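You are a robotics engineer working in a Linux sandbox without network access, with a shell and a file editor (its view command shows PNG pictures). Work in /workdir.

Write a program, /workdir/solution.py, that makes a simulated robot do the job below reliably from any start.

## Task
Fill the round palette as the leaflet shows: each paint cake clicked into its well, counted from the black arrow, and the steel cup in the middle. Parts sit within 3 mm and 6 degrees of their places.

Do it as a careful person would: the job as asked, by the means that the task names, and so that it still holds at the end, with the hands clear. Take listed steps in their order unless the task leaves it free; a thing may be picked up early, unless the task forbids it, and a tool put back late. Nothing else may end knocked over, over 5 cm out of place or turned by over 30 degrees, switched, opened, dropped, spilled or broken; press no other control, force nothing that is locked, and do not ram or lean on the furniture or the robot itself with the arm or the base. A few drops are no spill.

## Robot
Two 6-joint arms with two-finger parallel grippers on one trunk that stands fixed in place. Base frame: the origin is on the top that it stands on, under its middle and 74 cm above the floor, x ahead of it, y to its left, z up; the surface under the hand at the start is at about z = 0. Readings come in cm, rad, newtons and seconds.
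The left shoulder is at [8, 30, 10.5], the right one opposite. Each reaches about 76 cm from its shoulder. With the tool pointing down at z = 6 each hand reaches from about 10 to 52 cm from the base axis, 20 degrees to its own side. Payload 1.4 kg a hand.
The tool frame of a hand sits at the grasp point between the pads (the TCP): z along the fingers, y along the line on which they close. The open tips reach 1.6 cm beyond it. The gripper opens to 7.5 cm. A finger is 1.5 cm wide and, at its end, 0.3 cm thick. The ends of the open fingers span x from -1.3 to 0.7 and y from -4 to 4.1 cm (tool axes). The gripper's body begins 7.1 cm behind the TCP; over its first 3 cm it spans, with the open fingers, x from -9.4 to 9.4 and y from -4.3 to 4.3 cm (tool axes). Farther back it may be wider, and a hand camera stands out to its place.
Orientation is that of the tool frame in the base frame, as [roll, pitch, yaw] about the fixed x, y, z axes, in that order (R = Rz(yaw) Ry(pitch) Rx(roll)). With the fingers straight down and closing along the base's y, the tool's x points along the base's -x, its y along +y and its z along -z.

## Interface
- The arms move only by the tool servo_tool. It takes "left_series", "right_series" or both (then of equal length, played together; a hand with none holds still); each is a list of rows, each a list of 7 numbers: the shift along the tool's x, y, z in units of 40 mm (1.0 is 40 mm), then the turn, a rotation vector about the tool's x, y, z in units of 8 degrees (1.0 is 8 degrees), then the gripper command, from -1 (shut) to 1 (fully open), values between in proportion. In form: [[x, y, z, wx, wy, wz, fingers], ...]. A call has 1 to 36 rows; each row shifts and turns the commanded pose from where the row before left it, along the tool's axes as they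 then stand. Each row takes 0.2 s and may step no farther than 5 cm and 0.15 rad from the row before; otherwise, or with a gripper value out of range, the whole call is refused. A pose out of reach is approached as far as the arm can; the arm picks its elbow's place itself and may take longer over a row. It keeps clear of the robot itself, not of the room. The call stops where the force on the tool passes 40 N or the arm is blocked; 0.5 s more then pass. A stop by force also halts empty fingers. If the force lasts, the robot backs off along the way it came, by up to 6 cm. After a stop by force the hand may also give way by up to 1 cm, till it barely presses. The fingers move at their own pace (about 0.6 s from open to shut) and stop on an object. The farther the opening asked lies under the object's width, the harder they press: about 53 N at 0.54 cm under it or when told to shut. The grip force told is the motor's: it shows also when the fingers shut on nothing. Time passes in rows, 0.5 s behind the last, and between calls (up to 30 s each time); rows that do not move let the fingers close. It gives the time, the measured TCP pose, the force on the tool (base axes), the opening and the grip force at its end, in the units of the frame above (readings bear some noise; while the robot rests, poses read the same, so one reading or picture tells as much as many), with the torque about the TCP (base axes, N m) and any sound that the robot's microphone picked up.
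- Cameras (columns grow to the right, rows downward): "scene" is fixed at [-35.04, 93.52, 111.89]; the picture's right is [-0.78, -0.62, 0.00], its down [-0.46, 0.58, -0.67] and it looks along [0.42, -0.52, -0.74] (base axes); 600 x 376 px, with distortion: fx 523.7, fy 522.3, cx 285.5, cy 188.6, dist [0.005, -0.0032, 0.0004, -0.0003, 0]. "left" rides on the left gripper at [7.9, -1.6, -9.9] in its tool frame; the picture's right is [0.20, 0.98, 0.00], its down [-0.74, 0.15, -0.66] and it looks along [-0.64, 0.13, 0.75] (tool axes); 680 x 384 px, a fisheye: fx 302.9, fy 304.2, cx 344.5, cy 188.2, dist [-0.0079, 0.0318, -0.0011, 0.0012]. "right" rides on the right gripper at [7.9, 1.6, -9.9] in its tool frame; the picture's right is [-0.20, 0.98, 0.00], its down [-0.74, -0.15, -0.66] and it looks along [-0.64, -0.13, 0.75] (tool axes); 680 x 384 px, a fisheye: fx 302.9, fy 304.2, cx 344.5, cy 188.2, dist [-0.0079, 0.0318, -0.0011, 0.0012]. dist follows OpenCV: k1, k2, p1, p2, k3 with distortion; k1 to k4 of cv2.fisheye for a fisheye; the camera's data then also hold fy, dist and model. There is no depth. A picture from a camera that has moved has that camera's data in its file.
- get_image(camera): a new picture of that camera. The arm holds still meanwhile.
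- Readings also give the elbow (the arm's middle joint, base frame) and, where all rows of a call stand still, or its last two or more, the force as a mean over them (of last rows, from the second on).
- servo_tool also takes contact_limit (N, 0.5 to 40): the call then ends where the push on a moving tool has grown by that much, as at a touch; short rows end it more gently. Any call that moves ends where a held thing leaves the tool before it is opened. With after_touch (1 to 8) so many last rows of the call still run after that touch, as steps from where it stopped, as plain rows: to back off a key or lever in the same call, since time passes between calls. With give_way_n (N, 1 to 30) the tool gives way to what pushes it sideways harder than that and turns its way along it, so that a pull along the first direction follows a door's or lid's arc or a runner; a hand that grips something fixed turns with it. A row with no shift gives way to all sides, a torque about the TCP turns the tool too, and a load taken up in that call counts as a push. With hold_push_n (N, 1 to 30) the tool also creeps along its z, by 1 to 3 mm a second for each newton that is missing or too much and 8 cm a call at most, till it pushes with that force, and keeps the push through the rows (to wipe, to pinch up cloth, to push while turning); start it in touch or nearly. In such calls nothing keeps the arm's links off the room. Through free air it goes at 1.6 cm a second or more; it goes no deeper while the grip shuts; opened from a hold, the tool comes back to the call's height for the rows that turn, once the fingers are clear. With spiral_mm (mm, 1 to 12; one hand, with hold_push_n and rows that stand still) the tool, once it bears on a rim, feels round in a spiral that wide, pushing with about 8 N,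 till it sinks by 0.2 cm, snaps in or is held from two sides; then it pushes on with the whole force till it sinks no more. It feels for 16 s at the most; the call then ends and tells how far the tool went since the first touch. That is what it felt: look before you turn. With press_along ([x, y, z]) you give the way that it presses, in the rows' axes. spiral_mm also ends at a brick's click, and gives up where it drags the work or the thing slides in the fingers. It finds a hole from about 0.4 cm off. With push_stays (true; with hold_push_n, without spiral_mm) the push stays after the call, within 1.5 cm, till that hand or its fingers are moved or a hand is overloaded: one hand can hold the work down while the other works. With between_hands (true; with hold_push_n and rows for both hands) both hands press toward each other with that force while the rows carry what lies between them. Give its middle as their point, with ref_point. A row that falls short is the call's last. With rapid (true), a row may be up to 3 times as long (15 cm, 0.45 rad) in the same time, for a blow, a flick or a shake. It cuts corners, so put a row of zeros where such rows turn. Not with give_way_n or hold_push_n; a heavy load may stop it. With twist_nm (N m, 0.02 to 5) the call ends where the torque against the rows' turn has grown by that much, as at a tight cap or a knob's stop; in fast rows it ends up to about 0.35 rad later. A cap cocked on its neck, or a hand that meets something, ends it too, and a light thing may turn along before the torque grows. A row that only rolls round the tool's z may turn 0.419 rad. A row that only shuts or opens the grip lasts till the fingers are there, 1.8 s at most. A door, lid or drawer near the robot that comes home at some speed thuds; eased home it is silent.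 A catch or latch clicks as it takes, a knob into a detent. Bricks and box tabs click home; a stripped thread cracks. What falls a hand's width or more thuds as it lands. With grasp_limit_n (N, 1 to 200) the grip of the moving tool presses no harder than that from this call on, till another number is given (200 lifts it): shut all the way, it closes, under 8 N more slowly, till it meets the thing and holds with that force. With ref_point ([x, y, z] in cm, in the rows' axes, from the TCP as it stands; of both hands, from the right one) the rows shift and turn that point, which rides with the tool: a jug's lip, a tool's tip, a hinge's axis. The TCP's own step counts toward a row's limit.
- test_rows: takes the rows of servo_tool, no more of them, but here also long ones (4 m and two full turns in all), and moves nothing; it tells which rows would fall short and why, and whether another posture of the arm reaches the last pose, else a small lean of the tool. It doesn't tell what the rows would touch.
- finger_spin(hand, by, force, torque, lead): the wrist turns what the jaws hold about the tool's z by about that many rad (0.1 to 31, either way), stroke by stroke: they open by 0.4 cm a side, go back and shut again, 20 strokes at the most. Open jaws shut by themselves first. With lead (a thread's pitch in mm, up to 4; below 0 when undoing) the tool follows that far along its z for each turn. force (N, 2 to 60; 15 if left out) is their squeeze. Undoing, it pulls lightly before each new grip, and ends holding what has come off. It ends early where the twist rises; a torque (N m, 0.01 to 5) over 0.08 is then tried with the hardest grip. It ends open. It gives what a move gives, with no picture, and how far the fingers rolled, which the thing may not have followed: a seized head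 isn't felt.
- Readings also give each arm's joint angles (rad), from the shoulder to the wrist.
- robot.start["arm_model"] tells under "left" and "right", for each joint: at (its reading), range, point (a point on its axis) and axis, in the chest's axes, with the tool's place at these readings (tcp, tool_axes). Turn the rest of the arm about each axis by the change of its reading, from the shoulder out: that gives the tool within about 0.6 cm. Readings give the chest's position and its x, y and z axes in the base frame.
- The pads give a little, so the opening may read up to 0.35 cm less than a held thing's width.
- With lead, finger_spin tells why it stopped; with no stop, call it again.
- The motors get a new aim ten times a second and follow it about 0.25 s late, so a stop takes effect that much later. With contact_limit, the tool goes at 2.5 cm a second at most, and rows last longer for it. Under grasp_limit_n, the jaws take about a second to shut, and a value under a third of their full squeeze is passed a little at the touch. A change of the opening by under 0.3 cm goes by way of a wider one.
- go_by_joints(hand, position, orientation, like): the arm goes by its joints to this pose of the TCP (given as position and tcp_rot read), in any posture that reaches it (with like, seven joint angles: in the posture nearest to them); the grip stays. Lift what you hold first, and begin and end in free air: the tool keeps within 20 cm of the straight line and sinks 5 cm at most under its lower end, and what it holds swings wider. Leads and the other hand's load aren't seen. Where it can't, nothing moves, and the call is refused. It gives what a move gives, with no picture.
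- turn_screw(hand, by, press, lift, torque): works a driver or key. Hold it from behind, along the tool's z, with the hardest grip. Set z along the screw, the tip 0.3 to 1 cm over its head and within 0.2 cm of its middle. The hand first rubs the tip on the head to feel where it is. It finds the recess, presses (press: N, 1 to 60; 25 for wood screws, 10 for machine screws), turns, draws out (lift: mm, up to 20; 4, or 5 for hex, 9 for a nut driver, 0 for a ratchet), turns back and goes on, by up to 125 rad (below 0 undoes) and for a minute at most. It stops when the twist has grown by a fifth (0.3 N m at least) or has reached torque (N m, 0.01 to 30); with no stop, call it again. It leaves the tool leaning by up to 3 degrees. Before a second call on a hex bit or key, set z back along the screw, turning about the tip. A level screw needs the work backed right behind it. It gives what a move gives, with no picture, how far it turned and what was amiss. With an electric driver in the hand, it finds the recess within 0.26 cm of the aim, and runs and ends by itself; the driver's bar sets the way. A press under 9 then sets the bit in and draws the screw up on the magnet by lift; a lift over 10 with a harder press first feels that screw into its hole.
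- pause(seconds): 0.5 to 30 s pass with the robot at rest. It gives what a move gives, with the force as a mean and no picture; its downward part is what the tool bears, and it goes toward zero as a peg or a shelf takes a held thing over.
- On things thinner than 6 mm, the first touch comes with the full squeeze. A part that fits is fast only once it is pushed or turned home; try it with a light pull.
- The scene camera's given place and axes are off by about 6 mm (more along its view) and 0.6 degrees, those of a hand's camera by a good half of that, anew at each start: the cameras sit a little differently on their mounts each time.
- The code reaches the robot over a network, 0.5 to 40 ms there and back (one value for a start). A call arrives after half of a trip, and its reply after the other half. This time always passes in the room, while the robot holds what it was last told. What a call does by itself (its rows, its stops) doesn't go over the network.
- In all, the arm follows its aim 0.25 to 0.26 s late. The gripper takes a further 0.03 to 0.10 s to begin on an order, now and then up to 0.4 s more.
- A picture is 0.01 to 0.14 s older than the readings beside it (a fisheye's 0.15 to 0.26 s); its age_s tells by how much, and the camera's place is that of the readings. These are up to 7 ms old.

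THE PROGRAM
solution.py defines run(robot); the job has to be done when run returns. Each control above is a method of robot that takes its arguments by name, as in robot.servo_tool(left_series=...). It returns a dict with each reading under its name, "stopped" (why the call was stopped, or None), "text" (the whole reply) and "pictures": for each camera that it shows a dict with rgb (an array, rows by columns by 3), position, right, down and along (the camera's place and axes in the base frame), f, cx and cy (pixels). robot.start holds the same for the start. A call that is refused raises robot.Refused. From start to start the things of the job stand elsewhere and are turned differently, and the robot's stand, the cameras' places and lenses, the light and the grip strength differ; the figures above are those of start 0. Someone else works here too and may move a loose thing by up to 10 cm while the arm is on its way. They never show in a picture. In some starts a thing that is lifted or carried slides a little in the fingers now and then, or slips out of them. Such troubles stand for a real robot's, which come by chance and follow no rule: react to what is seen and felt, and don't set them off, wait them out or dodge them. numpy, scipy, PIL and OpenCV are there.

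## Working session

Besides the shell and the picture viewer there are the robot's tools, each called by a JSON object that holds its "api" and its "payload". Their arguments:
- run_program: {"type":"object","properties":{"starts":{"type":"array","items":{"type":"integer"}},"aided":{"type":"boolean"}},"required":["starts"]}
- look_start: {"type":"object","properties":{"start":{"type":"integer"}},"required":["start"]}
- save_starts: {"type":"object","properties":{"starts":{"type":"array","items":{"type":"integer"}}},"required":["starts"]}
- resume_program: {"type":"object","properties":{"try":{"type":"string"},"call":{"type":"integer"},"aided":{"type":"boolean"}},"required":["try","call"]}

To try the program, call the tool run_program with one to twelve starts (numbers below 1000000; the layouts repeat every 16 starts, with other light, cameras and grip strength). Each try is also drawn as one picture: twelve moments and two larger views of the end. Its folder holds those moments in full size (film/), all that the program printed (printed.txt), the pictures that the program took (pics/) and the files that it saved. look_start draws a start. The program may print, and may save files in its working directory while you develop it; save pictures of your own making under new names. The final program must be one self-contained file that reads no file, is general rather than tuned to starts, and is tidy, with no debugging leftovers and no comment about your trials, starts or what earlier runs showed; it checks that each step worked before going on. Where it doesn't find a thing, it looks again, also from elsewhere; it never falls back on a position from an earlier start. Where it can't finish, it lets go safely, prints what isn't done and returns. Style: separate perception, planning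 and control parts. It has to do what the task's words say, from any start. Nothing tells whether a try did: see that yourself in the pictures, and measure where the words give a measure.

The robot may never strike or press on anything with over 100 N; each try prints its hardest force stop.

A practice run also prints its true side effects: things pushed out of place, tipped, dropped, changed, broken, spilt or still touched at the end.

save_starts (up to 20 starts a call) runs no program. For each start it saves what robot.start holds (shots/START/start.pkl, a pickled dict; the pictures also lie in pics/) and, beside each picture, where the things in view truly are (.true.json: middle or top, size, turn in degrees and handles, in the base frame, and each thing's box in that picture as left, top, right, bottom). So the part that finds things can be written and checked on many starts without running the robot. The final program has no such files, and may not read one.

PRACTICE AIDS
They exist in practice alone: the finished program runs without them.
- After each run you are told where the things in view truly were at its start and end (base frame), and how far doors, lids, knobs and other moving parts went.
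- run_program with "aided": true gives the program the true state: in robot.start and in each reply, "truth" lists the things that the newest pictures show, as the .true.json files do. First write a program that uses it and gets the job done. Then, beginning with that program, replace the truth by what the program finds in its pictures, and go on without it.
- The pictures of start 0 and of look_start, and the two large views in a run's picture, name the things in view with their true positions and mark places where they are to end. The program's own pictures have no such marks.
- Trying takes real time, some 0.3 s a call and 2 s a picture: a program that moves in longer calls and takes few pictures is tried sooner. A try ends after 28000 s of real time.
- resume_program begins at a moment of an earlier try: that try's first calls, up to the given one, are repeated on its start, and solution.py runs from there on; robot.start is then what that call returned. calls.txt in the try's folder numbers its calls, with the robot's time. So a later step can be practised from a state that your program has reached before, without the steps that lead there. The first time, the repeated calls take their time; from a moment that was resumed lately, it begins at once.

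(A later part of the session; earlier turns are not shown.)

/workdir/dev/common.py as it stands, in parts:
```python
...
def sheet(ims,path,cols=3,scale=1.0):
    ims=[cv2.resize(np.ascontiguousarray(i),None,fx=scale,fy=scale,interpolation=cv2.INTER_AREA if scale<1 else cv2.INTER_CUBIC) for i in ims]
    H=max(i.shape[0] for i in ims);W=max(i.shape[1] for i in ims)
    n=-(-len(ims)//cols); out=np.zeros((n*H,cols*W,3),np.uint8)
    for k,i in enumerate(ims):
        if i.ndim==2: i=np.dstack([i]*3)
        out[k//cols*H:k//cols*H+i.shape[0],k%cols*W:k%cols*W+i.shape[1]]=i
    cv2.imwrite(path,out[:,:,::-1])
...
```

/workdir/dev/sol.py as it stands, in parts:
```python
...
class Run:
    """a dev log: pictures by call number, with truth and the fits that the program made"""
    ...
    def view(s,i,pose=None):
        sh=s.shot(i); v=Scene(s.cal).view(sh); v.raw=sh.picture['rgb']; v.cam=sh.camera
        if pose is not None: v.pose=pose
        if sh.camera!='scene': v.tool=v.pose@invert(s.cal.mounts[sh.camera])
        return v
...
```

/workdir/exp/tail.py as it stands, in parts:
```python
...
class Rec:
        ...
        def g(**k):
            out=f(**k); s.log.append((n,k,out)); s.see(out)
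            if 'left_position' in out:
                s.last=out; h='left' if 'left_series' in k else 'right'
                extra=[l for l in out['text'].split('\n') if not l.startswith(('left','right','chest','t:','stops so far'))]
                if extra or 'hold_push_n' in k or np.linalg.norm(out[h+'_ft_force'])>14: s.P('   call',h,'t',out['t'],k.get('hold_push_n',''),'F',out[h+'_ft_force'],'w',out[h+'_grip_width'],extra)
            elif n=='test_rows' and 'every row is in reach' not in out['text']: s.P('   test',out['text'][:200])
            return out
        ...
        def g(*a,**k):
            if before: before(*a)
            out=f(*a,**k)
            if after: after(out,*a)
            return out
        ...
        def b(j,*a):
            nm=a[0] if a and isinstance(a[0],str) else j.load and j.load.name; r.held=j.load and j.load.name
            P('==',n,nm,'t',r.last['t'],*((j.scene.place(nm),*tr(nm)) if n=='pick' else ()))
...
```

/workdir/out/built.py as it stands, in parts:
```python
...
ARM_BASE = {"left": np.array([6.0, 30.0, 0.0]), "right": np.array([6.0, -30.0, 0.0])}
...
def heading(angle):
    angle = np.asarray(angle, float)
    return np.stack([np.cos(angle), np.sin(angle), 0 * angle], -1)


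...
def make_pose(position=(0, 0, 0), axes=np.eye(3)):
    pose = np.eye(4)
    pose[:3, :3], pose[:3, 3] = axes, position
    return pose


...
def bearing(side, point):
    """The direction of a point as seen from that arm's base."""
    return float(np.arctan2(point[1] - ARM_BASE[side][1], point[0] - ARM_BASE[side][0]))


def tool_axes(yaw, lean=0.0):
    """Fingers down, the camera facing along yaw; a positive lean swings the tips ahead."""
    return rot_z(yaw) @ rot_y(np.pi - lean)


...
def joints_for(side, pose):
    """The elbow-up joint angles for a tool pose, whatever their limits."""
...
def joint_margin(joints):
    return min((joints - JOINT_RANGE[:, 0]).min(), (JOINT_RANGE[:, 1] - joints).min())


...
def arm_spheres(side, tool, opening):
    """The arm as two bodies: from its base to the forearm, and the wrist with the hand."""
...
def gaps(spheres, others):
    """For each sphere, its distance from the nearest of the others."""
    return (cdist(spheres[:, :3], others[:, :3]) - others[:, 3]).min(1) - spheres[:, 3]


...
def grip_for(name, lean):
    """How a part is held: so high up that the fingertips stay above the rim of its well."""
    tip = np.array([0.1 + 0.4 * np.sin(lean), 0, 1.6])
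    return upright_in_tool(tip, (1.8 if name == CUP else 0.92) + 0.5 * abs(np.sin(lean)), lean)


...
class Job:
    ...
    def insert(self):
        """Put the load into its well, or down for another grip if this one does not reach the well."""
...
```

View /workdir/out/a.png

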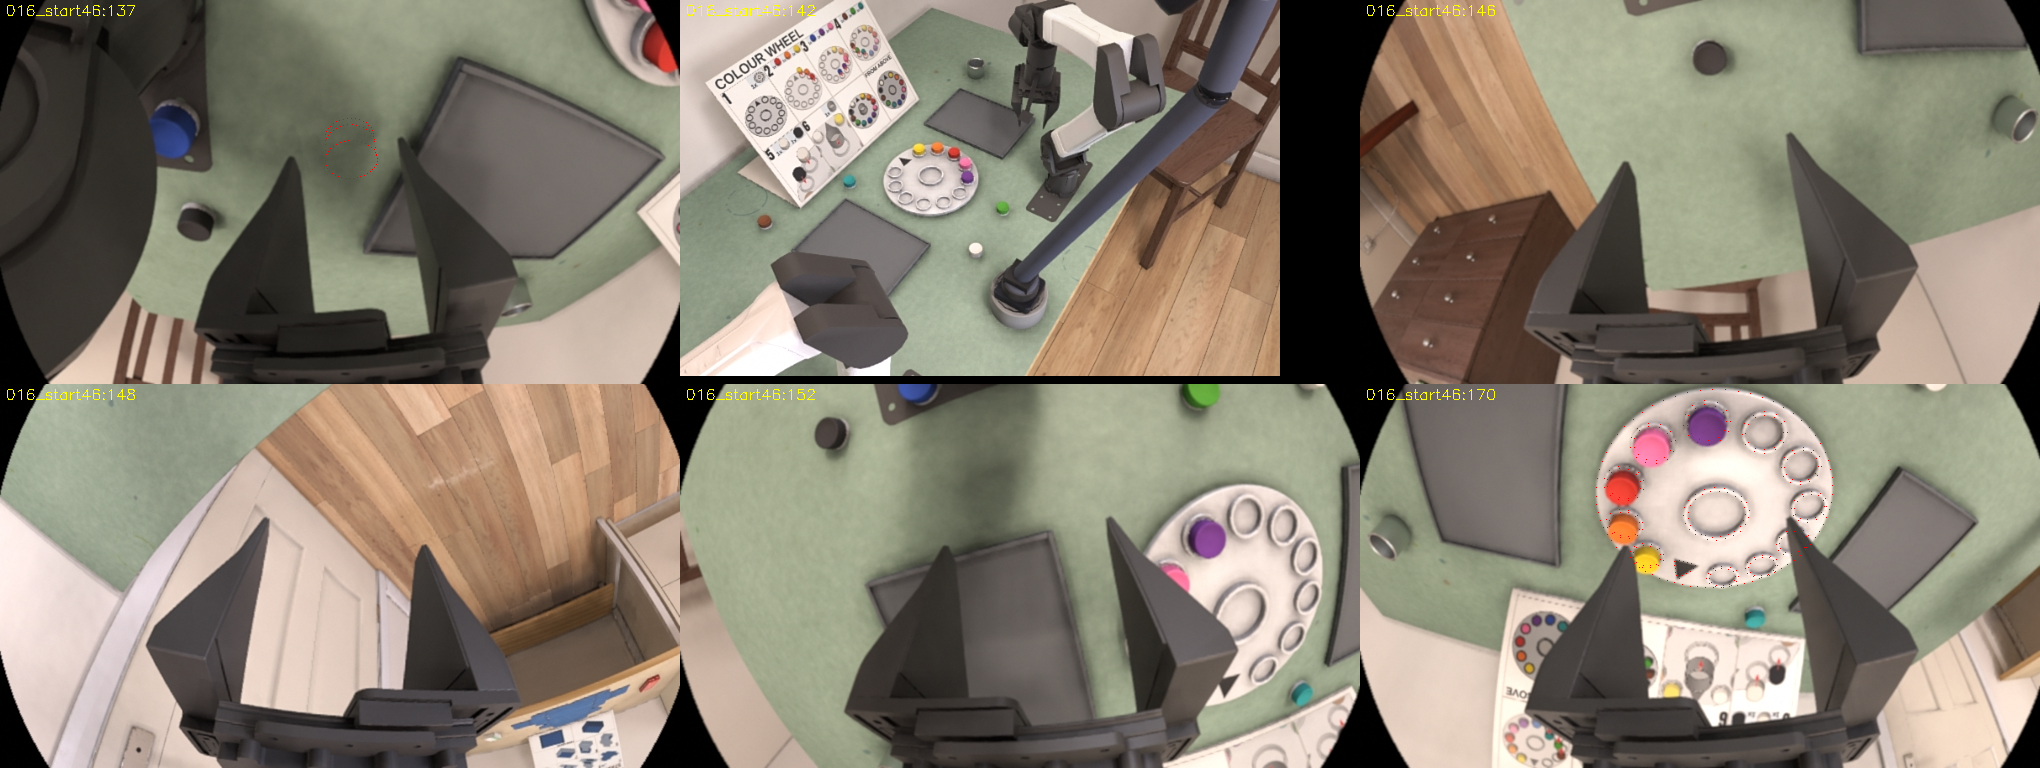

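```bash
cd /workdir && cat > /tmp/t.py <<'EOF'
import sys; sys.path.insert(0,'dev')
from sol import *
side='right'
for r in (5,6.4,7.5,8.5,10,12):
    place=ARM_BASE[side]+r*heading(-1.3); o=[]
    for lean in np.arange(-1.05,.8,.15):
      for turn in np.arange(-2,2.01,.2):
       for roll in (0,):
        grip=grip_for('blue',lean); axes=tool_axes(bearing(side,place)+turn,lean); pose=make_pose(place-axes@grip[:3,3],axes)
        links,hand=arm_spheres(side,pose,4.8); j=joints_for(side,pose); g=gaps(hand,links[4:12])
        o.append((min(joint_margin(j)/.15,(g.min()+.2)/2.5),lean,turn,joint_margin(j),g.min(),g.argmin(),gaps(hand,links[:4]).min(),*j))
    print(r); print(np.array(sorted(o)[::-1][:3]))
EOF
python /tmp/t.py; grep -h "   test" runs/0*/out.txt | cut -d' ' -f5- | sed 's/[0-9.]\+/N/g' | sort | uniq -c | sort -rn | head -5; python - <<'EOF'
import sys; sys.path.insert(0,'/workdir/dev')
from sol import *
R=Run('016_start46'); a=R.view(142).raw[100:240,320:450]; b=R.view(141).raw
sheet([cv2.resize(a,(356,384),interpolation=cv2.INTER_CUBIC),b[:,:356]],'/workdir/out/a.png',2)
EOF
```

```text
5
[[ 0.32 -1.05 -0.4   0.21  0.6  46.   -2.28 -1.61  0.59  2.28  1.32  1.5   0.04]
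 [ 0.27 -1.05 -0.2   0.21  0.47 46.   -2.69 -1.46  0.59  2.27  1.33  1.53  0.02]
 [ 0.19 -1.05 -0.    0.2   0.28 46.   -2.87 -1.3   0.59  2.27  1.33  1.57  0.  ]]
6.4
[[ 0.64 -1.05 -0.6   0.2   1.41 18.   -2.36 -1.75  0.6   2.24  1.34  1.44  0.08]
 [ 0.58 -1.05 -0.4   0.18  1.26 46.   -2.56 -1.6   0.61  2.22  1.35  1.48  0.05]
 [ 0.5  -0.9  -0.6   0.25  1.05 46.   -2.21 -1.74  0.44  2.31  1.29  1.44  0.1 ]]
7.5
[[ 0.88 -1.05 -0.6   0.17  2.   46.   -2.66 -1.73  0.62  2.2   1.36  1.42  0.09]
 [ 0.87 -1.05 -0.8   0.19  1.98 18.   -2.53 -1.87  0.61  2.23  1.34  1.37  0.12]
 [ 0.85 -0.9  -0.8   0.25  1.91 18.   -2.46 -1.86  0.45  2.29  1.28  1.38  0.15]]
8.5
[[ 1.18 -0.9  -0.8   0.24  2.75 46.   -2.68 -1.84  0.47  2.26  1.3   1.37  0.16]
 [ 1.17 -1.05 -0.8   0.17  2.71 46.   -2.76 -1.85  0.63  2.19  1.36  1.35  0.13]
 [ 1.11 -1.05 -1.    0.21  2.58 18.   -2.8  -1.99  0.6   2.24  1.33  1.3   0.16]]
10
[[ 1.66 -0.75 -1.    0.3   3.96 46.   -2.56 -1.92  0.31  2.31  1.23  1.31  0.29]
 [ 1.66 -0.6  -1.    0.36  3.95 18.   -2.62 -1.89  0.15  2.38  1.18  1.34  0.35]
 [ 1.64 -0.9  -1.    0.25  3.91 46.   -2.51 -1.94  0.47  2.25  1.29  1.29  0.23]]
12
[[ 2.28 -0.6  -1.    0.35  5.51 46.   -1.13 -1.84  0.2   2.31  1.18  1.32  0.39]
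 [ 2.19 -0.75 -1.2   0.33  5.57 27.   -1.23 -1.99  0.31  2.31  1.21  1.23  0.39]
 [ 2.13 -0.45 -1.    0.41  5.13 29.   -1.17 -1.8   0.04  2.38  1.12  1.36  0.46]]
      6 test right hand would fall short: row N (row N: the arm would meet the robot's body; short by N cm and N rad; no clear posture reaches the last pose from here; it does with the tool turned by [-N, 
      6 test right hand would fall short: row N (row N: the arm would meet the robot's body; short by N cm and N rad; no clear posture reaches the last pose from here)
      4 test left hand would fall short: row N, N (row N: the arm would meet the robot's body; short by N cm and N rad; no clear posture reaches the last pose from here; it does with the tool turned by [-N
      3 test right hand would fall short: row N (row N: the arm would meet the robot's body; short by N cm and N rad; no clear posture reaches the last pose from here; it does with the tool turned by [-N
      3 test left hand would fall short: row N, N (row N: the arm would meet the robot's body; short by N cm and N rad; another posture of the arm reaches the last pose)
```

View /workdir/out/a.png

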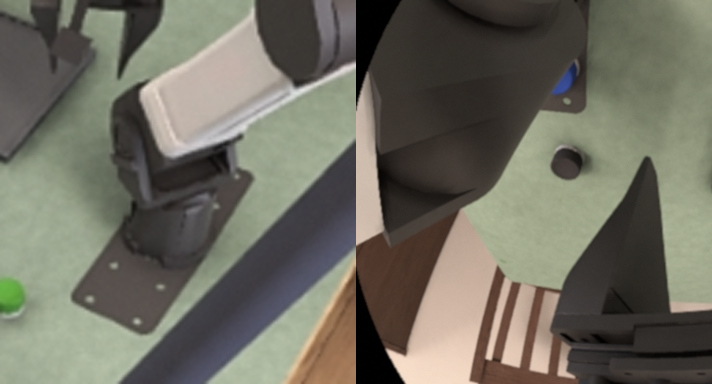

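```bash
cd /workdir && cat build.sh && wc -l src/*.py exp/*.py && cat src/a_head.py src/b_geom.py src/c_view.py
```

```text
#!/bin/bash
cd /workdir; if [ "$1" = final ]; then cat src/*.py > solution.py; else cat src/*.py exp/tail.py > solution.py; fi; python -c "import ast;ast.parse(open('solution.py').read())"; python -m pyflakes solution.py 2>/dev/null | head; wc -l solution.py
    56 src/a_head.py
   200 src/b_geom.py
   347 src/c_view.py
   147 src/d_parts.py
   127 src/d_partt.py
    38 src/d_sheet.py
    68 src/e_cal.py
   234 src/f_scene.py
   220 src/g_plan.py
   440 src/h_ctrl.py
    45 exp/base.py
    25 exp/drop.py
    33 exp/e1.py
    25 exp/e2.py
    86 exp/e3.py
    93 exp/e4.py
    80 exp/e5.py
    76 exp/e6.py
    47 exp/head.py
    73 exp/tail.py
  2460 total
"""Fill the round palette as its leaflet shows.

Lengths are in cm, angles in rad, and a pose is a 4 x 4 matrix in the base frame.
The file has five parts: the job, geometry, perception, planning and control.
"""
import contextlib
import functools
import itertools
import re
from dataclasses import dataclass

import cv2
import numpy as np
from scipy.ndimage import maximum_filter
from scipy.spatial.distance import cdist
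from scipy.spatial.transform import Rotation

# ======================================================================
# The job: what the leaflet shows, and the sizes of the things
# ======================================================================

# Clockwise from the arrow. This is also the order of the leaflet's steps.
CAKES = ("yellow", "orange", "red", "pink", "purple", "blue", "teal", "green", "brown", "black", "white")
CUP = "cup"
PARTS = CAKES + (CUP,)

CAKE_RADIUS, CAKE_HEIGHT = 1.3, 1.7
CUP_RADIUS, CUP_BORE, CUP_HEIGHT = 2.3, 2.05, 3.6
PLATE_RADIUS, PLATE_TOP = 10.3, 1.2
SLOT_CIRCLE, SLOT_ANGLE = 8.04, np.pi / 6
WELL_RING = (1.37, 1.635, 1.8)  # inner radius, outer radius, top
CUP_RING = (2.405, 2.745, 1.97)
ARROW = np.array([[6.91, -1.31, PLATE_TOP], [9.72, 0.0, PLATE_TOP], [6.91, 1.31, PLATE_TOP]])
BOARD_FLOOR = 0.6
LEAFLET_WIDTH, LEAFLET_DEPTH, LEAFLET_HEIGHT, LEAFLET_LEAN = 42.0, 19.3, 26.5, np.pi / 6


def radius_of(name):
    return CUP_RADIUS if name == CUP else CAKE_RADIUS


def height_of(name):
    return CUP_HEIGHT if name == CUP else CAKE_HEIGHT


def ring_of(name):
    return CUP_RING if name == CUP else WELL_RING


def seat_of(name):
    """The middle of a seated part's underside in the palette's frame, whose x is the arrow."""
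    if name == CUP:
        return np.array([0.0, 0.0, PLATE_TOP])
    return SLOT_CIRCLE * heading(-SLOT_ANGLE * (CAKES.index(name) + 1)) + PLATE_TOP * UP


# ======================================================================
# Geometry and the arms' kinematics
# ======================================================================

UP = np.array([0.0, 0.0, 1.0])
MIRROR = {"left": -1, "right": 1}  # the left arm is the mirror image of the right one
ARM_BASE = {"left": np.array([6.0, 30.0, 0.0]), "right": np.array([6.0, -30.0, 0.0])}
SHOULDER = np.array([2.0, 0.0, 10.5])
UPPER_ARM, FOREARM, WRIST = 26.4, np.array([-6.0, 0.0, 24.5]), 7.4
WRIST_TO_TCP = np.array([4.4, 0.0, 16.63])
JOINT_RANGE = np.array([[-2.58, 3.01], [-1.535, 2.059], [0.6, 3.054], [-1.535, 1.535], [0.035, 3.106], [-2.059, 2.059]])
FULL_OPENING = 7.5


def unit(v):
    return v / (np.linalg.norm(v, axis=-1, keepdims=True) + 1e-12)


def heading(angle):
    angle = np.asarray(angle, float)
    return np.stack([np.cos(angle), np.sin(angle), 0 * angle], -1)


def around(count):
    return heading(np.arange(count) * 2 * np.pi / count)


def wrap(angle, period=2 * np.pi):
    return (angle + period / 2) % period - period / 2


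def rot_x(angle):
    c, s = np.cos(angle), np.sin(angle)
    return np.array([[1, 0, 0], [0, c, -s], [0, s, c]])


def rot_y(angle):
    c, s = np.cos(angle), np.sin(angle)
    return np.array([[c, 0, s], [0, 1, 0], [-s, 0, c]])


def rot_z(angle):
    c, s = np.cos(angle), np.sin(angle)
    return np.array([[c, -s, 0], [s, c, 0], [0, 0, 1]])


def from_rotvec(vector):
    return cv2.Rodrigues(np.asarray(vector, float))[0]


def to_rotvec(axes):
    return Rotation.from_matrix(axes).as_rotvec()


def angle_between(a, b):
    return float(np.arccos(np.clip(unit(a) @ unit(b), -1, 1)))


def turn_onto(a, b):
    """The smallest rotation that takes direction a to direction b."""
    axis = np.cross(a, b)
    if np.linalg.norm(axis) < 1e-9:
        axis = np.cross(a, np.eye(3)[np.argmin(np.abs(a))])
    return from_rotvec(unit(axis) * angle_between(a, b))


def make_pose(position=(0, 0, 0), axes=np.eye(3)):
    pose = np.eye(4)
    pose[:3, :3], pose[:3, 3] = axes, position
    return pose


def invert(pose):
    return make_pose(-pose[:3, 3] @ pose[:3, :3], pose[:3, :3].T)


def transform(pose, points):
    return np.asarray(points, float) @ pose[:3, :3].T + pose[:3, 3]


def shifted(pose, shift):
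    return make_pose(pose[:3, 3] + shift, pose[:3, :3])


def displaced(pose, change):
    """The pose after a shift and a turn about its own origin, both in the parent's axes."""
    return make_pose(pose[:3, 3] + change[:3], from_rotvec(change[3:]) @ pose[:3, :3])


def difference(pose, reference):
    return np.r_[pose[:3, 3] - reference[:3, 3], to_rotvec(pose[:3, :3] @ reference[:3, :3].T)]


def pose_distance(a, b):
    return np.linalg.norm(difference(a, b) * [1, 1, 1, 10, 10, 10])


def yaw_of(pose):
    return float(np.arctan2(pose[1, 0], pose[0, 0]))


def is_upright(pose):
    return angle_between(pose[:3, 2], UP) < 0.15


def carried_along(pose, before, after):
    """A pose after it has moved together with a round part."""
    turn = turn_onto(before[:3, 2], after[:3, 2])
    return make_pose(after[:3, 3] + turn @ (pose - before)[:3, 3], turn @ pose[:3, :3])


def flat_distance(a, b):
    return np.linalg.norm(np.asarray(a)[..., :2] - np.asarray(b)[..., :2], axis=-1)


def bearing(side, point):
    """The direction of a point as seen from that arm's base."""
    return float(np.arctan2(point[1] - ARM_BASE[side][1], point[0] - ARM_BASE[side][0]))


def tool_axes(yaw, lean=0.0):
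    """Fingers down, the camera facing along yaw; a positive lean swings the tips ahead."""
    return rot_z(yaw) @ rot_y(np.pi - lean)


def arm_chain(side, joints):
    """The tool's pose, and the places of shoulder, elbow, forearm's end and wrist."""
    sign = MIRROR[side]
    swing = rot_z(sign * joints[0])
    upper, fore, hand = (swing @ rot_y(a) for a in np.cumsum(joints[1:4]))
    points = ARM_BASE[side] + np.cumsum([swing @ SHOULDER, UPPER_ARM * upper[:, 2], fore @ FOREARM, WRIST * hand[:, 2]], 0)
    axes = hand @ rot_x(sign * (joints[4] - np.pi / 2)) @ rot_z(sign * joints[5])
    return make_pose(points[3] + axes @ WRIST_TO_TCP, axes), points


def joints_for(side, pose):
    """The elbow-up joint angles for a tool pose, whatever their limits."""
    sign = MIRROR[side]
    wrist = transform(pose, -WRIST_TO_TCP)
    swing = bearing(side, wrist)
    local = rot_z(-swing) @ pose[:3, :3]
    pitch = np.arctan2(local[0, 2], local[2, 2]) % (2 * np.pi)
    out = flat_distance(wrist, ARM_BASE[side]) - SHOULDER[0] - WRIST * np.sin(pitch)
    up = wrist[2] - SHOULDER[2] - WRIST * np.cos(pitch)
    fore = np.linalg.norm(FOREARM)
    cosine = np.clip((out ** 2 + up ** 2 - UPPER_ARM ** 2 - fore ** 2) / (2 * UPPER_ARM * fore), -1, 1)
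    bend = np.arccos(cosine)
    lift = np.arctan2(out, up) - np.arctan2(fore * np.sin(bend), UPPER_ARM + fore * cosine)
    elbow = bend - np.arctan2(FOREARM[0], FOREARM[2])
    return np.array([sign * swing, lift, elbow, pitch - lift - elbow,
                     np.pi / 2 - sign * np.arcsin(np.clip(local[1, 2], -1, 1)), sign * np.arctan2(local[1, 0], local[1, 1])])


def joint_margin(joints):
    return min((joints - JOINT_RANGE[:, 0]).min(), (JOINT_RANGE[:, 1] - joints).min())


# Bodies are arrays (n, 4) of spheres: middle and radius.

def spheres_between(start, end, count):
    return np.linspace(start, end, count)


def moved_spheres(pose, spheres):
    return np.c_[transform(pose, spheres[:, :3]), spheres[:, 3]]


@functools.lru_cache
def hand_spheres(side, opening):
    finger = np.vstack([spheres_between((0.5, 0.15, 1.4, 0.2), (0.5, 0.35, -1.5, 0.4), 4),
                        spheres_between((-0.2, 0.15, 1.4, 0.2), (-2.4, 0.35, -1.5, 0.4), 5),
                        [(0.3, 0.7, -3.3, 0.8), (-3.7, 0.7, -3.6, 0.8)],
                        spheres_between((-0.1, 1.1, -5.8, 1.2), (-8.4, 1.1, -6.8, 1.1), 5)]) + [0, opening / 2, 0, 0]
    rail = [(x, y, -8.4, 1.5) for x in (-2.4, -6.4) for y in (-3.2, 0, 3.2)]
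    body = spheres_between((-4.4, 0, -11, 3.1), (-4.4, 0, -17, 3.1), 3)
    camera = spheres_between((0, 0, -13.5, 0.9), (8.7, 1.7 * MIRROR[side], -10.8, 1.7), 4)
    return np.vstack([finger, finger * [1, -1, 1, 1], rail, body, camera])


def arm_spheres(side, tool, opening):
    """The arm as two bodies: from its base to the forearm, and the wrist with the hand."""
    _, (shoulder, elbow, forearm, wrist) = arm_chain(side, joints_for(side, tool))
    across = np.cross(UP, heading(bearing(side, wrist)))
    ahead, raised = np.cross(unit(wrist - forearm), across), np.cross(unit(forearm - elbow), across)
    links = np.vstack([spheres_between((0, -7.5, 0, 4), (0, 7.5, 0, 4), 4) + [*ARM_BASE[side], 0],
                       spheres_between([*ARM_BASE[side] + 2.5 * UP, 3.6], [*shoulder, 3.8], 3),
                       spheres_between([*shoulder, 3.3], [*elbow, 4.3], 8)[1:],
                       spheres_between([*elbow + 0.2 * (forearm - elbow) + 4.7 * raised, 4.3], [*forearm, 3.2], 6)])
    hand = np.vstack([[*forearm, 4.0], [*wrist + 6 * ahead, 4.0], moved_spheres(tool, hand_spheres(side, round(opening, 1)))])
    return links, hand


MAST = np.vstack([(0, 0, 1.5, 4.8), (0, 0, 5.7, 4.6), spheres_between((-1.7, 0, 10, 3.1), (-17, 0, 52, 2.3), 15)])


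def gaps(spheres, others):
    """For each sphere, its distance from the nearest of the others."""
    return (cdist(spheres[:, :3], others[:, :3]) - others[:, 3]).min(1) - spheres[:, 3]


# ======================================================================
# Perception: pictures and contour fitting
# ======================================================================


def sample(image, pixels):
    """Values of a float image between its pixels; NaN outside it."""
    flat = np.asarray(pixels, np.float32).reshape(-1, 2)
    grid = np.pad(flat, ((0, 256 - len(flat) % 256), (0, 0))).reshape(-1, 256, 2)
    values = cv2.remap(image, grid, None, cv2.INTER_LINEAR, borderValue=(np.nan,) * 3)
    return values.reshape(-1, *image.shape[2:])[:len(flat)].reshape(*np.shape(pixels)[:-1], *image.shape[2:])


def given_camera_pose(picture):
    u, _, vt = np.linalg.svd(np.column_stack([picture["right"], picture["down"], picture["along"]]))
    return make_pose(picture["position"], u @ vt)


TABLE_COLOUR = np.array([137.0, 153.0, 133.0], np.float32)  # in white light


def greenness(rgb):
    return np.log(rgb + 12) @ np.float32([-0.5, 1, -0.5])


def colourfulness(rgb):
    return np.ptp(rgb, axis=-1) / (rgb.max(-1) + 25)


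def balanced(rgb):
    """The picture without its colour cast and at a standard brightness; the table top is the reference."""
    green = greenness(rgb)
    table = (green > 0.07) & (green < 0.3)
    return rgb * TABLE_COLOUR / np.median(rgb[table], 0) if table.sum() > 500 else rgb


PAINTS = {"yellow": (223, 187, 36), "orange": (228, 123, 51), "red": (211, 62, 52), "pink": (229, 116, 158),
          "purple": (120, 67, 144), "blue": (57, 83, 166), "teal": (52, 140, 138), "green": (86, 155, 58),
          "brown": (129, 79, 55), "black": (61, 57, 58), "white": (231, 227, 217)}


def likeness(rgb, name):
    """How much (0 to 1) each pixel looks like that cake, in light or shade."""
    if name == "black":
        return np.clip((110 - rgb.max(-1)) / 55, 0, 1) * np.clip(3 - 10 * colourfulness(rgb), 0, 1)
    if name == "white":
        return np.clip((rgb.min(-1) - 90) / 130, 0, 1) * np.clip(1.4 - 10 * np.abs(greenness(rgb)), 0, 1)
    grey = unit(np.ones(3, np.float32))
    tint, wanted = unit(rgb + 4) - grey, unit(np.float32(PAINTS[name]) + 4) - grey
    share = tint @ wanted / (wanted @ wanted)
    stray = np.linalg.norm(tint - share[..., None] * wanted, axis=-1)
    return np.clip(share, 0, 1) * np.exp(-(stray / 0.16) ** 2)


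def paint_of(colours):
    """For each colour, the name of the nearest paint; an empty name where the colour is not known."""
    def traits(rgb):
        return np.c_[unit(rgb + 4), 0.12 * np.log(rgb.max(1) + 4)]

    nearest = cdist(traits(colours), traits(np.array(list(PAINTS.values())))).argmin(1)
    return np.where(np.isnan(colours[:, 0]), "", np.array(list(PAINTS))[nearest])


def is_table(rgb):
    return (greenness(rgb) > 0.06) & (colourfulness(rgb) < 0.3)


def is_ground(rgb):
    """Table, board or palette, as against the room around them."""
    return is_table(rgb) | (colourfulness(rgb) < 0.14)


class View:
    """A picture with its lens and its camera's pose. Pixels that show nothing of use are NaN."""

    def __init__(self, picture, pose):
        self.pose = pose
        self.focal = np.array([picture["f"], picture.get("fy", picture["f"])])
        self.centre = np.array([picture["cx"], picture["cy"]])
        self.fisheye = picture.get("model") == "fisheye"
        self.dist = np.array(picture.get("dist", np.zeros(5)), float)
        self.rgb = balanced(cv2.GaussianBlur(np.asarray(picture["rgb"], np.float32), (0, 0), 0.6))
        if self.fisheye:
            self.hide(cv2.dilate(cv2.erode(np.uint8(self.rgb.max(2) < 8), np.ones((7, 7))), np.ones((15, 15))))

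    @property
    def eye(self):
        return self.pose[:3, 3]

    def hide(self, mask):
        self.rgb[mask > 0] = np.nan

    def project(self, points):
        local = (np.asarray(points, float) - self.eye) @ self.pose[:3, :3]
        if self.fisheye:
            off_axis = np.hypot(local[..., 0], local[..., 1]) + 1e-12
            theta = np.arctan2(off_axis, local[..., 2])
            bent = theta * np.polyval([*self.dist[3::-1], 1], np.minimum(theta, 1.3) ** 2)
            return local[..., :2] * (bent / off_axis)[..., None] * self.focal + self.centre
        x, y = np.moveaxis(local[..., :2] / np.maximum(local[..., 2:], 1e-3), -1, 0)
        k1, k2, p1, p2, k3 = self.dist
        r2 = np.minimum(x * x + y * y, 2.0)
        gain = 1 + r2 * (k1 + r2 * (k2 + r2 * k3))
        return np.stack([x * gain + 2 * p1 * x * y + p2 * (r2 + 2 * x * x),
                         y * gain + 2 * p2 * x * y + p1 * (r2 + 2 * y * y)], -1) * self.focal + self.centre

    def colours(self, points):
        return sample(self.rgb, self.project(points))

    def pixels_per_cm(self, point):
        return self.focal[0] / np.linalg.norm(point - self.eye)

    def silhouette(self, solids, margin=0):
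        """A mask of the convex solids that are given by their corners."""
        mask = np.zeros(self.rgb.shape[:2], np.uint8)
        for corners in solids:
            pixels = np.clip(self.project(corners), -4000, 4000)
            cv2.fillConvexPoly(mask, cv2.convexHull(np.int32(np.round(pixels))), 1)
        return cv2.dilate(mask, cv2.getStructuringElement(cv2.MORPH_ELLIPSE, (2 * margin + 1,) * 2))


def cylinder(pose, radius, height, count=16):
    rim = radius * around(count)
    return transform(pose, np.vstack([rim, rim + height * UP]))


# A contour is an array (n, 3, 3). For each of its points it holds the place, the
# direction along the contour, and the direction across it in which the picture gets brighter.

def circle_contour(centre, radius, count, brighter_outside):
    radial = around(count)
    return np.stack([centre + radius * radial, np.cross(UP, radial), radial if brighter_outside else -radial], 1)


def line_contour(start, end, count, brighter):
    points = start + np.linspace(0.12, 0.88, count)[:, None] * (end - start)
    return np.stack([points, np.tile(unit(end - start), (count, 1)), np.tile(brighter, (count, 1))], 1)


def contour_in_view(view, pose, contour):
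    """The pixels of a contour, and its normals there, which point to the brighter side."""
    pixels = view.project(transform(pose, contour[:, 0]))
    along, across = (view.project(transform(pose, contour[:, 0] + 0.01 * contour[:, k])) - pixels for k in (1, 2))
    normals = unit(along[:, ::-1] * [1, -1])
    return pixels, normals * np.where((normals * across).sum(1) < 0, -1, 1)[:, None]


def strongest_edges(strength, offsets):
    """For each row, the offset and height of its peak. Rows with gaps or without a peak get height 0."""
    whole = np.isfinite(strength).all(1)
    strength = np.nan_to_num(strength)
    best = strength.argmax(1)
    inner, rows = np.clip(best, 1, len(offsets) - 2), np.arange(len(best))
    before, peak, after = (strength[rows, inner + k] for k in (-1, 0, 1))
    between = np.clip(0.5 * (before - after) / (before - 2 * peak + after - 1e-9), -1, 1)
    return offsets[inner] + between * (offsets[1] - offsets[0]), peak * (whole & (best == inner)), whole


def brightness_edges(image, least):
    """An edge finder for steps in brightness of at least that size."""
    def find(pixels, normals, reach):
        offsets = np.arange(-reach - 1, reach + 1.01, 0.5)
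        profile = sample(image, pixels[:, None] + offsets[:, None] * normals[:, None])
        offset, height, whole = strongest_edges(profile[:, 2:] - profile[:, :-2], offsets[1:-1])
        return offset, np.clip(height / least - 0.5, 0, 1), whole
    return find


@dataclass
class Fit:
    pose: np.ndarray
    seen: int = 0  # contour points in view
    matched: int = 0  # those of them that lie on an edge

    @property
    def support(self):
        return self.matched / max(self.seen, 1)


def fit_contours(view, pose, contour, find_edges, reach, expected, spread):
    """Move a pose so that its contour meets the edges found within reach pixels of it.

    The pose is drawn toward the expected one; spread tells how far it may stray from it (three shifts, three turns).
    """
    pixels, normals = contour_in_view(view, pose, contour)
    offset, weight, whole = find_edges(pixels, normals, reach)
    points, edges = contour[:, 0], pixels + offset[:, None] * normals

    def misses(trial):
        return ((view.project(transform(trial, points)) - edges) * normals).sum(1)

    pull = np.diag(np.asarray(spread, float) ** -2)
    for tolerance in np.geomspace(reach / 2, max(reach / 6, 0.45), 4):
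        miss = misses(pose)
        slope = np.column_stack([(misses(displaced(pose, 1e-4 * axis)) - miss) / 1e-4 for axis in np.eye(6)])
        weighted = slope.T * weight / (1 + (miss / tolerance) ** 2) / max(reach / 3, 1) ** 2
        pose = displaced(pose, -np.linalg.solve(weighted @ slope + pull, weighted @ miss + pull @ difference(pose, expected)))
    return Fit(pose, int(whole.sum()), int(((weight > 0.3) & (np.abs(misses(pose)) < 0.9)).sum()))


def table_grid(corner, far_corner, height, cell):
    x, y = np.meshgrid(np.arange(corner[0], far_corner[0], cell), np.arange(corner[1], far_corner[1], cell), indexing="ij")
    return np.dstack([x, y, np.full_like(x, height)])


def peaks(score, apart, least, most):
    """Indices of the highest local maxima of a map, the best first."""
    is_peak = (score >= cv2.dilate(score, np.ones((2 * apart + 1,) * 2))) & (score > least)
    return sorted(map(tuple, np.argwhere(is_peak)), key=lambda index: -score[index])[:most]


# ======================================================================
# Perception: the hand in its own camera
# ======================================================================

# A finger with its pad at y = 0: tip (inner, outer, rear), bend, shoulder, and the pad's rear corner.
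FINGER = np.array([[0.75, -0.03, 1.35], [0.89, 0.18, 1.26], [-0.41, -0.07, 1.21],
                   [0.92, 0.645, -1.49], [0.96, 2.085, -5.04], [-4.49, 0.12, -3.51]])


def finger_corners(opening, sign, corners=FINGER):
    return (corners + [0, opening / 2, 0]) * [1, sign, 1]


def gripper_solids(opening):
    """Convex pieces that cover the gripper as its own camera sees it, in the tool's frame."""
    waist = [[0.92, 0, -1.49], [-2.8, 0, -1.49], [-2.8, 0.5, -1.49], FINGER[3]]
    neck = [[1.0, 0.2, -4.0], [1.0, 1.75, -4.0], [-5.0, 0.1, -4.0], [-5.0, 1.5, -4.0]]
    root = list(itertools.product((1.05, -6.8), (0.15, 2.4), (-5.4, -7.6)))
    solids = [finger_corners(opening, sign, np.vstack(piece))
              for sign in (1, -1) for piece in ((FINGER[:3], waist), (waist, neck), (neck, root))]
    rail = [np.array(list(itertools.product((1.2, -8.5), (y, y + 2), (-6.3, -11)))) for y in range(-6, 6, 2)]
    return solids + rail


def find_camera_mount(picture, expected, opening):
    """Where a hand's camera truly sits in the tool's frame, from the outline of the open fingers."""
    lines = []
    for sign in (1, -1):
        inner, outer, rear, bend, shoulder, heel = finger_corners(opening, sign)
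        outward = np.array([0.0, sign, 0.0])
        lines += [line_contour(outer, bend, 14, outward), line_contour(bend, shoulder, 14, outward),
                  line_contour(rear, heel, 18, -outward), line_contour(inner, rear, 4, -outward),
                  line_contour(inner, outer, 3, UP)]
    view = View(picture, expected)
    grey = view.rgb.mean(2)
    fit = Fit(np.eye(4))
    for reach in (24, 14, 8, 4, 2, 2):
        finder = brightness_edges(np.log(grey + 10), 0.05) if reach > 2 else brightness_edges(grey, 5)
        fit = fit_contours(view, fit.pose, np.vstack(lines), finder, reach, np.eye(4), [0.4] * 3 + [0.005] * 3)
    return Fit(invert(fit.pose) @ expected, fit.seen, fit.matched)


# ======================================================================
# Perception: the palette
# ======================================================================

PLATE_EDGE = circle_contour(PLATE_TOP * UP, PLATE_RADIUS, 150, False)
ARROW_EDGE = np.vstack([line_contour(a, b, 10, unit(np.cross(b - a, UP))) for a, b in zip(ARROW, np.roll(ARROW, -1, 0))])


def ring_contour(name):
    inner, outer, top = ring_of(name)
    centre = np.r_[seat_of(name)[:2], top]
    count = int(18 * inner)
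    return np.vstack([circle_contour(centre, inner, count, True), circle_contour(centre, outer, count, False)])


RING_EDGES = np.vstack([ring_contour(name) for name in PARTS])


def contour_contrast(view, image, pose, contour, width, full):
    """For each point, how clearly (-1 to 1) the image steps up across the contour; NaN where it is hidden."""
    pixels, normals = contour_in_view(view, pose, contour)
    return np.clip((sample(image, pixels + width * normals) - sample(image, pixels - width * normals)) / full, -1, 1)


def plate_outline(view, pose):
    """The plate's silhouette: its upper edge on the far side, its lower edge on the near side."""
    outline = PLATE_EDGE.copy()
    toward_eye = transform(invert(pose), view.eye) - outline[:, 0]
    outline[(toward_eye * outline[:, 2]).sum(1) < 0, 0, 2] = 0
    return outline


def plate_candidates(view, corner, far_corner):
    """Middles of white discs of the plate's size within a stretch of the table."""
    cell, count = 0.4, 34
    grid = table_grid(np.subtract(corner, count * cell), np.add(far_corner, count * cell), PLATE_TOP, cell)
    rgb = view.colours(grid)
    white = (greenness(rgb) < 0.08) & (colourfulness(rgb) < 0.2) & (rgb[..., 0] > 135)
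    votes = np.float32(np.where(np.isnan(rgb[..., 0]), 0, np.where(white, 1, -1)))
    distance = cell * np.hypot(*np.mgrid[-count:count + 1, -count:count + 1])
    kernel = np.float32(np.where(distance < PLATE_RADIUS, 1, np.where(distance < count * cell, -1, 0)))
    score = cv2.filter2D(votes, -1, kernel / np.abs(kernel).sum())[count:-count, count:-count]
    return [grid[count:, count:][index] * [1, 1, 0] for index in peaks(score, 8, 0.1, 3)]


def turn_evidence(view, pose, filled):
    """How well a turn of the palette agrees with the arrow and with the colours of the seated cakes."""
    width = max(0.26 * view.pixels_per_cm(pose[:3, 3]), 1.5)
    contrast = contour_contrast(view, np.log(view.rgb.max(2) + 30), pose, ARROW_EDGE, width, 0.6)
    shaped = np.nan_to_num(contrast).reshape(3, -1).mean(1).min() > 0.6
    black = paint_of(view.colours(transform(pose, [ARROW.mean(0)])))[0] == "black"
    cakes = [name for name in filled if name not in (CUP, "black", "white")]
    tops = np.reshape([seat_of(name) + CAKE_HEIGHT * UP for name in cakes], (-1, 3))
    return int(shaped and black) + sum(paint == name for paint, name in zip(paint_of(view.colours(transform(pose, tops))), cakes))


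def fit_palette(view, image, guess, filled, spread):
    """Fit the rings and edges of the palette from a close guess. Also tells whether its turn showed."""
    turns = [guess @ make_pose(axes=rot_z(k * SLOT_ANGLE)) for k in range(12)]
    evidence = np.array([turn_evidence(view, pose, filled) for pose in turns])
    turn_shows = evidence.max() > np.sort(evidence)[-2]
    guess = turns[evidence.argmax()] if turn_shows else guess
    width = max(0.13 * view.pixels_per_cm(guess[:3, 3]), 1.5)
    fit = Fit(guess)
    for reach in (1.5 * width, width, width, 1.5):
        seated = [cylinder(fit.pose @ make_pose(seat_of(name) + 0.6 * UP), radius_of(name), height_of(name) - 0.6) for name in filled]
        edges = brightness_edges(np.where(view.silhouette(seated) > 0, np.float32(np.nan), image), 0.03)
        fit = fit_contours(view, fit.pose, np.vstack([PLATE_EDGE, ARROW_EDGE, RING_EDGES]), edges, reach, guess, spread)
    return fit, turn_shows


def rough_palette(view, image, guess, spread):
    """The palette's pose from its outline, at the turn nearest to the guess among those that fit the wells."""
    off_the_table = brightness_edges(cv2.GaussianBlur(-np.clip(greenness(view.rgb), 0, 0.2), (5, 5), 1), 0.015)
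    pose, scale = guess, view.pixels_per_cm(guess[:3, 3])
    for reach in (1.3, 0.7, 0.3):
        pose = fit_contours(view, pose, plate_outline(view, pose), off_the_table, max(reach * scale, 2), guess, spread).pose
    turns = [pose @ make_pose(axes=rot_z(angle)) for angle in np.arange(-0.5, 0.5, 1 / 40) * SLOT_ANGLE]
    marks = np.vstack([ARROW_EDGE, RING_EDGES])
    return max(turns, key=lambda turned: np.nansum(contour_contrast(view, image, turned, marks, max(0.13 * scale, 1), 0.15)))


def find_palette(view, expected, stretch, filled):
    """The best fit of the palette, where it is expected or else within a stretch of the table, and whether its turn showed."""
    image, loose = np.log(view.rgb[..., 0] + 30), [2, 2, 0.7, 0.05, 0.05, 0.1]
    best = fit_palette(view, image, expected, filled, [0.3, 0.3, 0.1, 0.005, 0.005, 0.01])
    for centre in plate_candidates(view, *stretch):
        if best[0].support > 0.7:
            break
        guess = rough_palette(view, image, make_pose(centre, expected[:3, :3]), loose)
        best = max(best, fit_palette(view, image, guess, filled, loose), key=lambda found: found[0].matched - 0.25 * found[0].seen)
    return best
```

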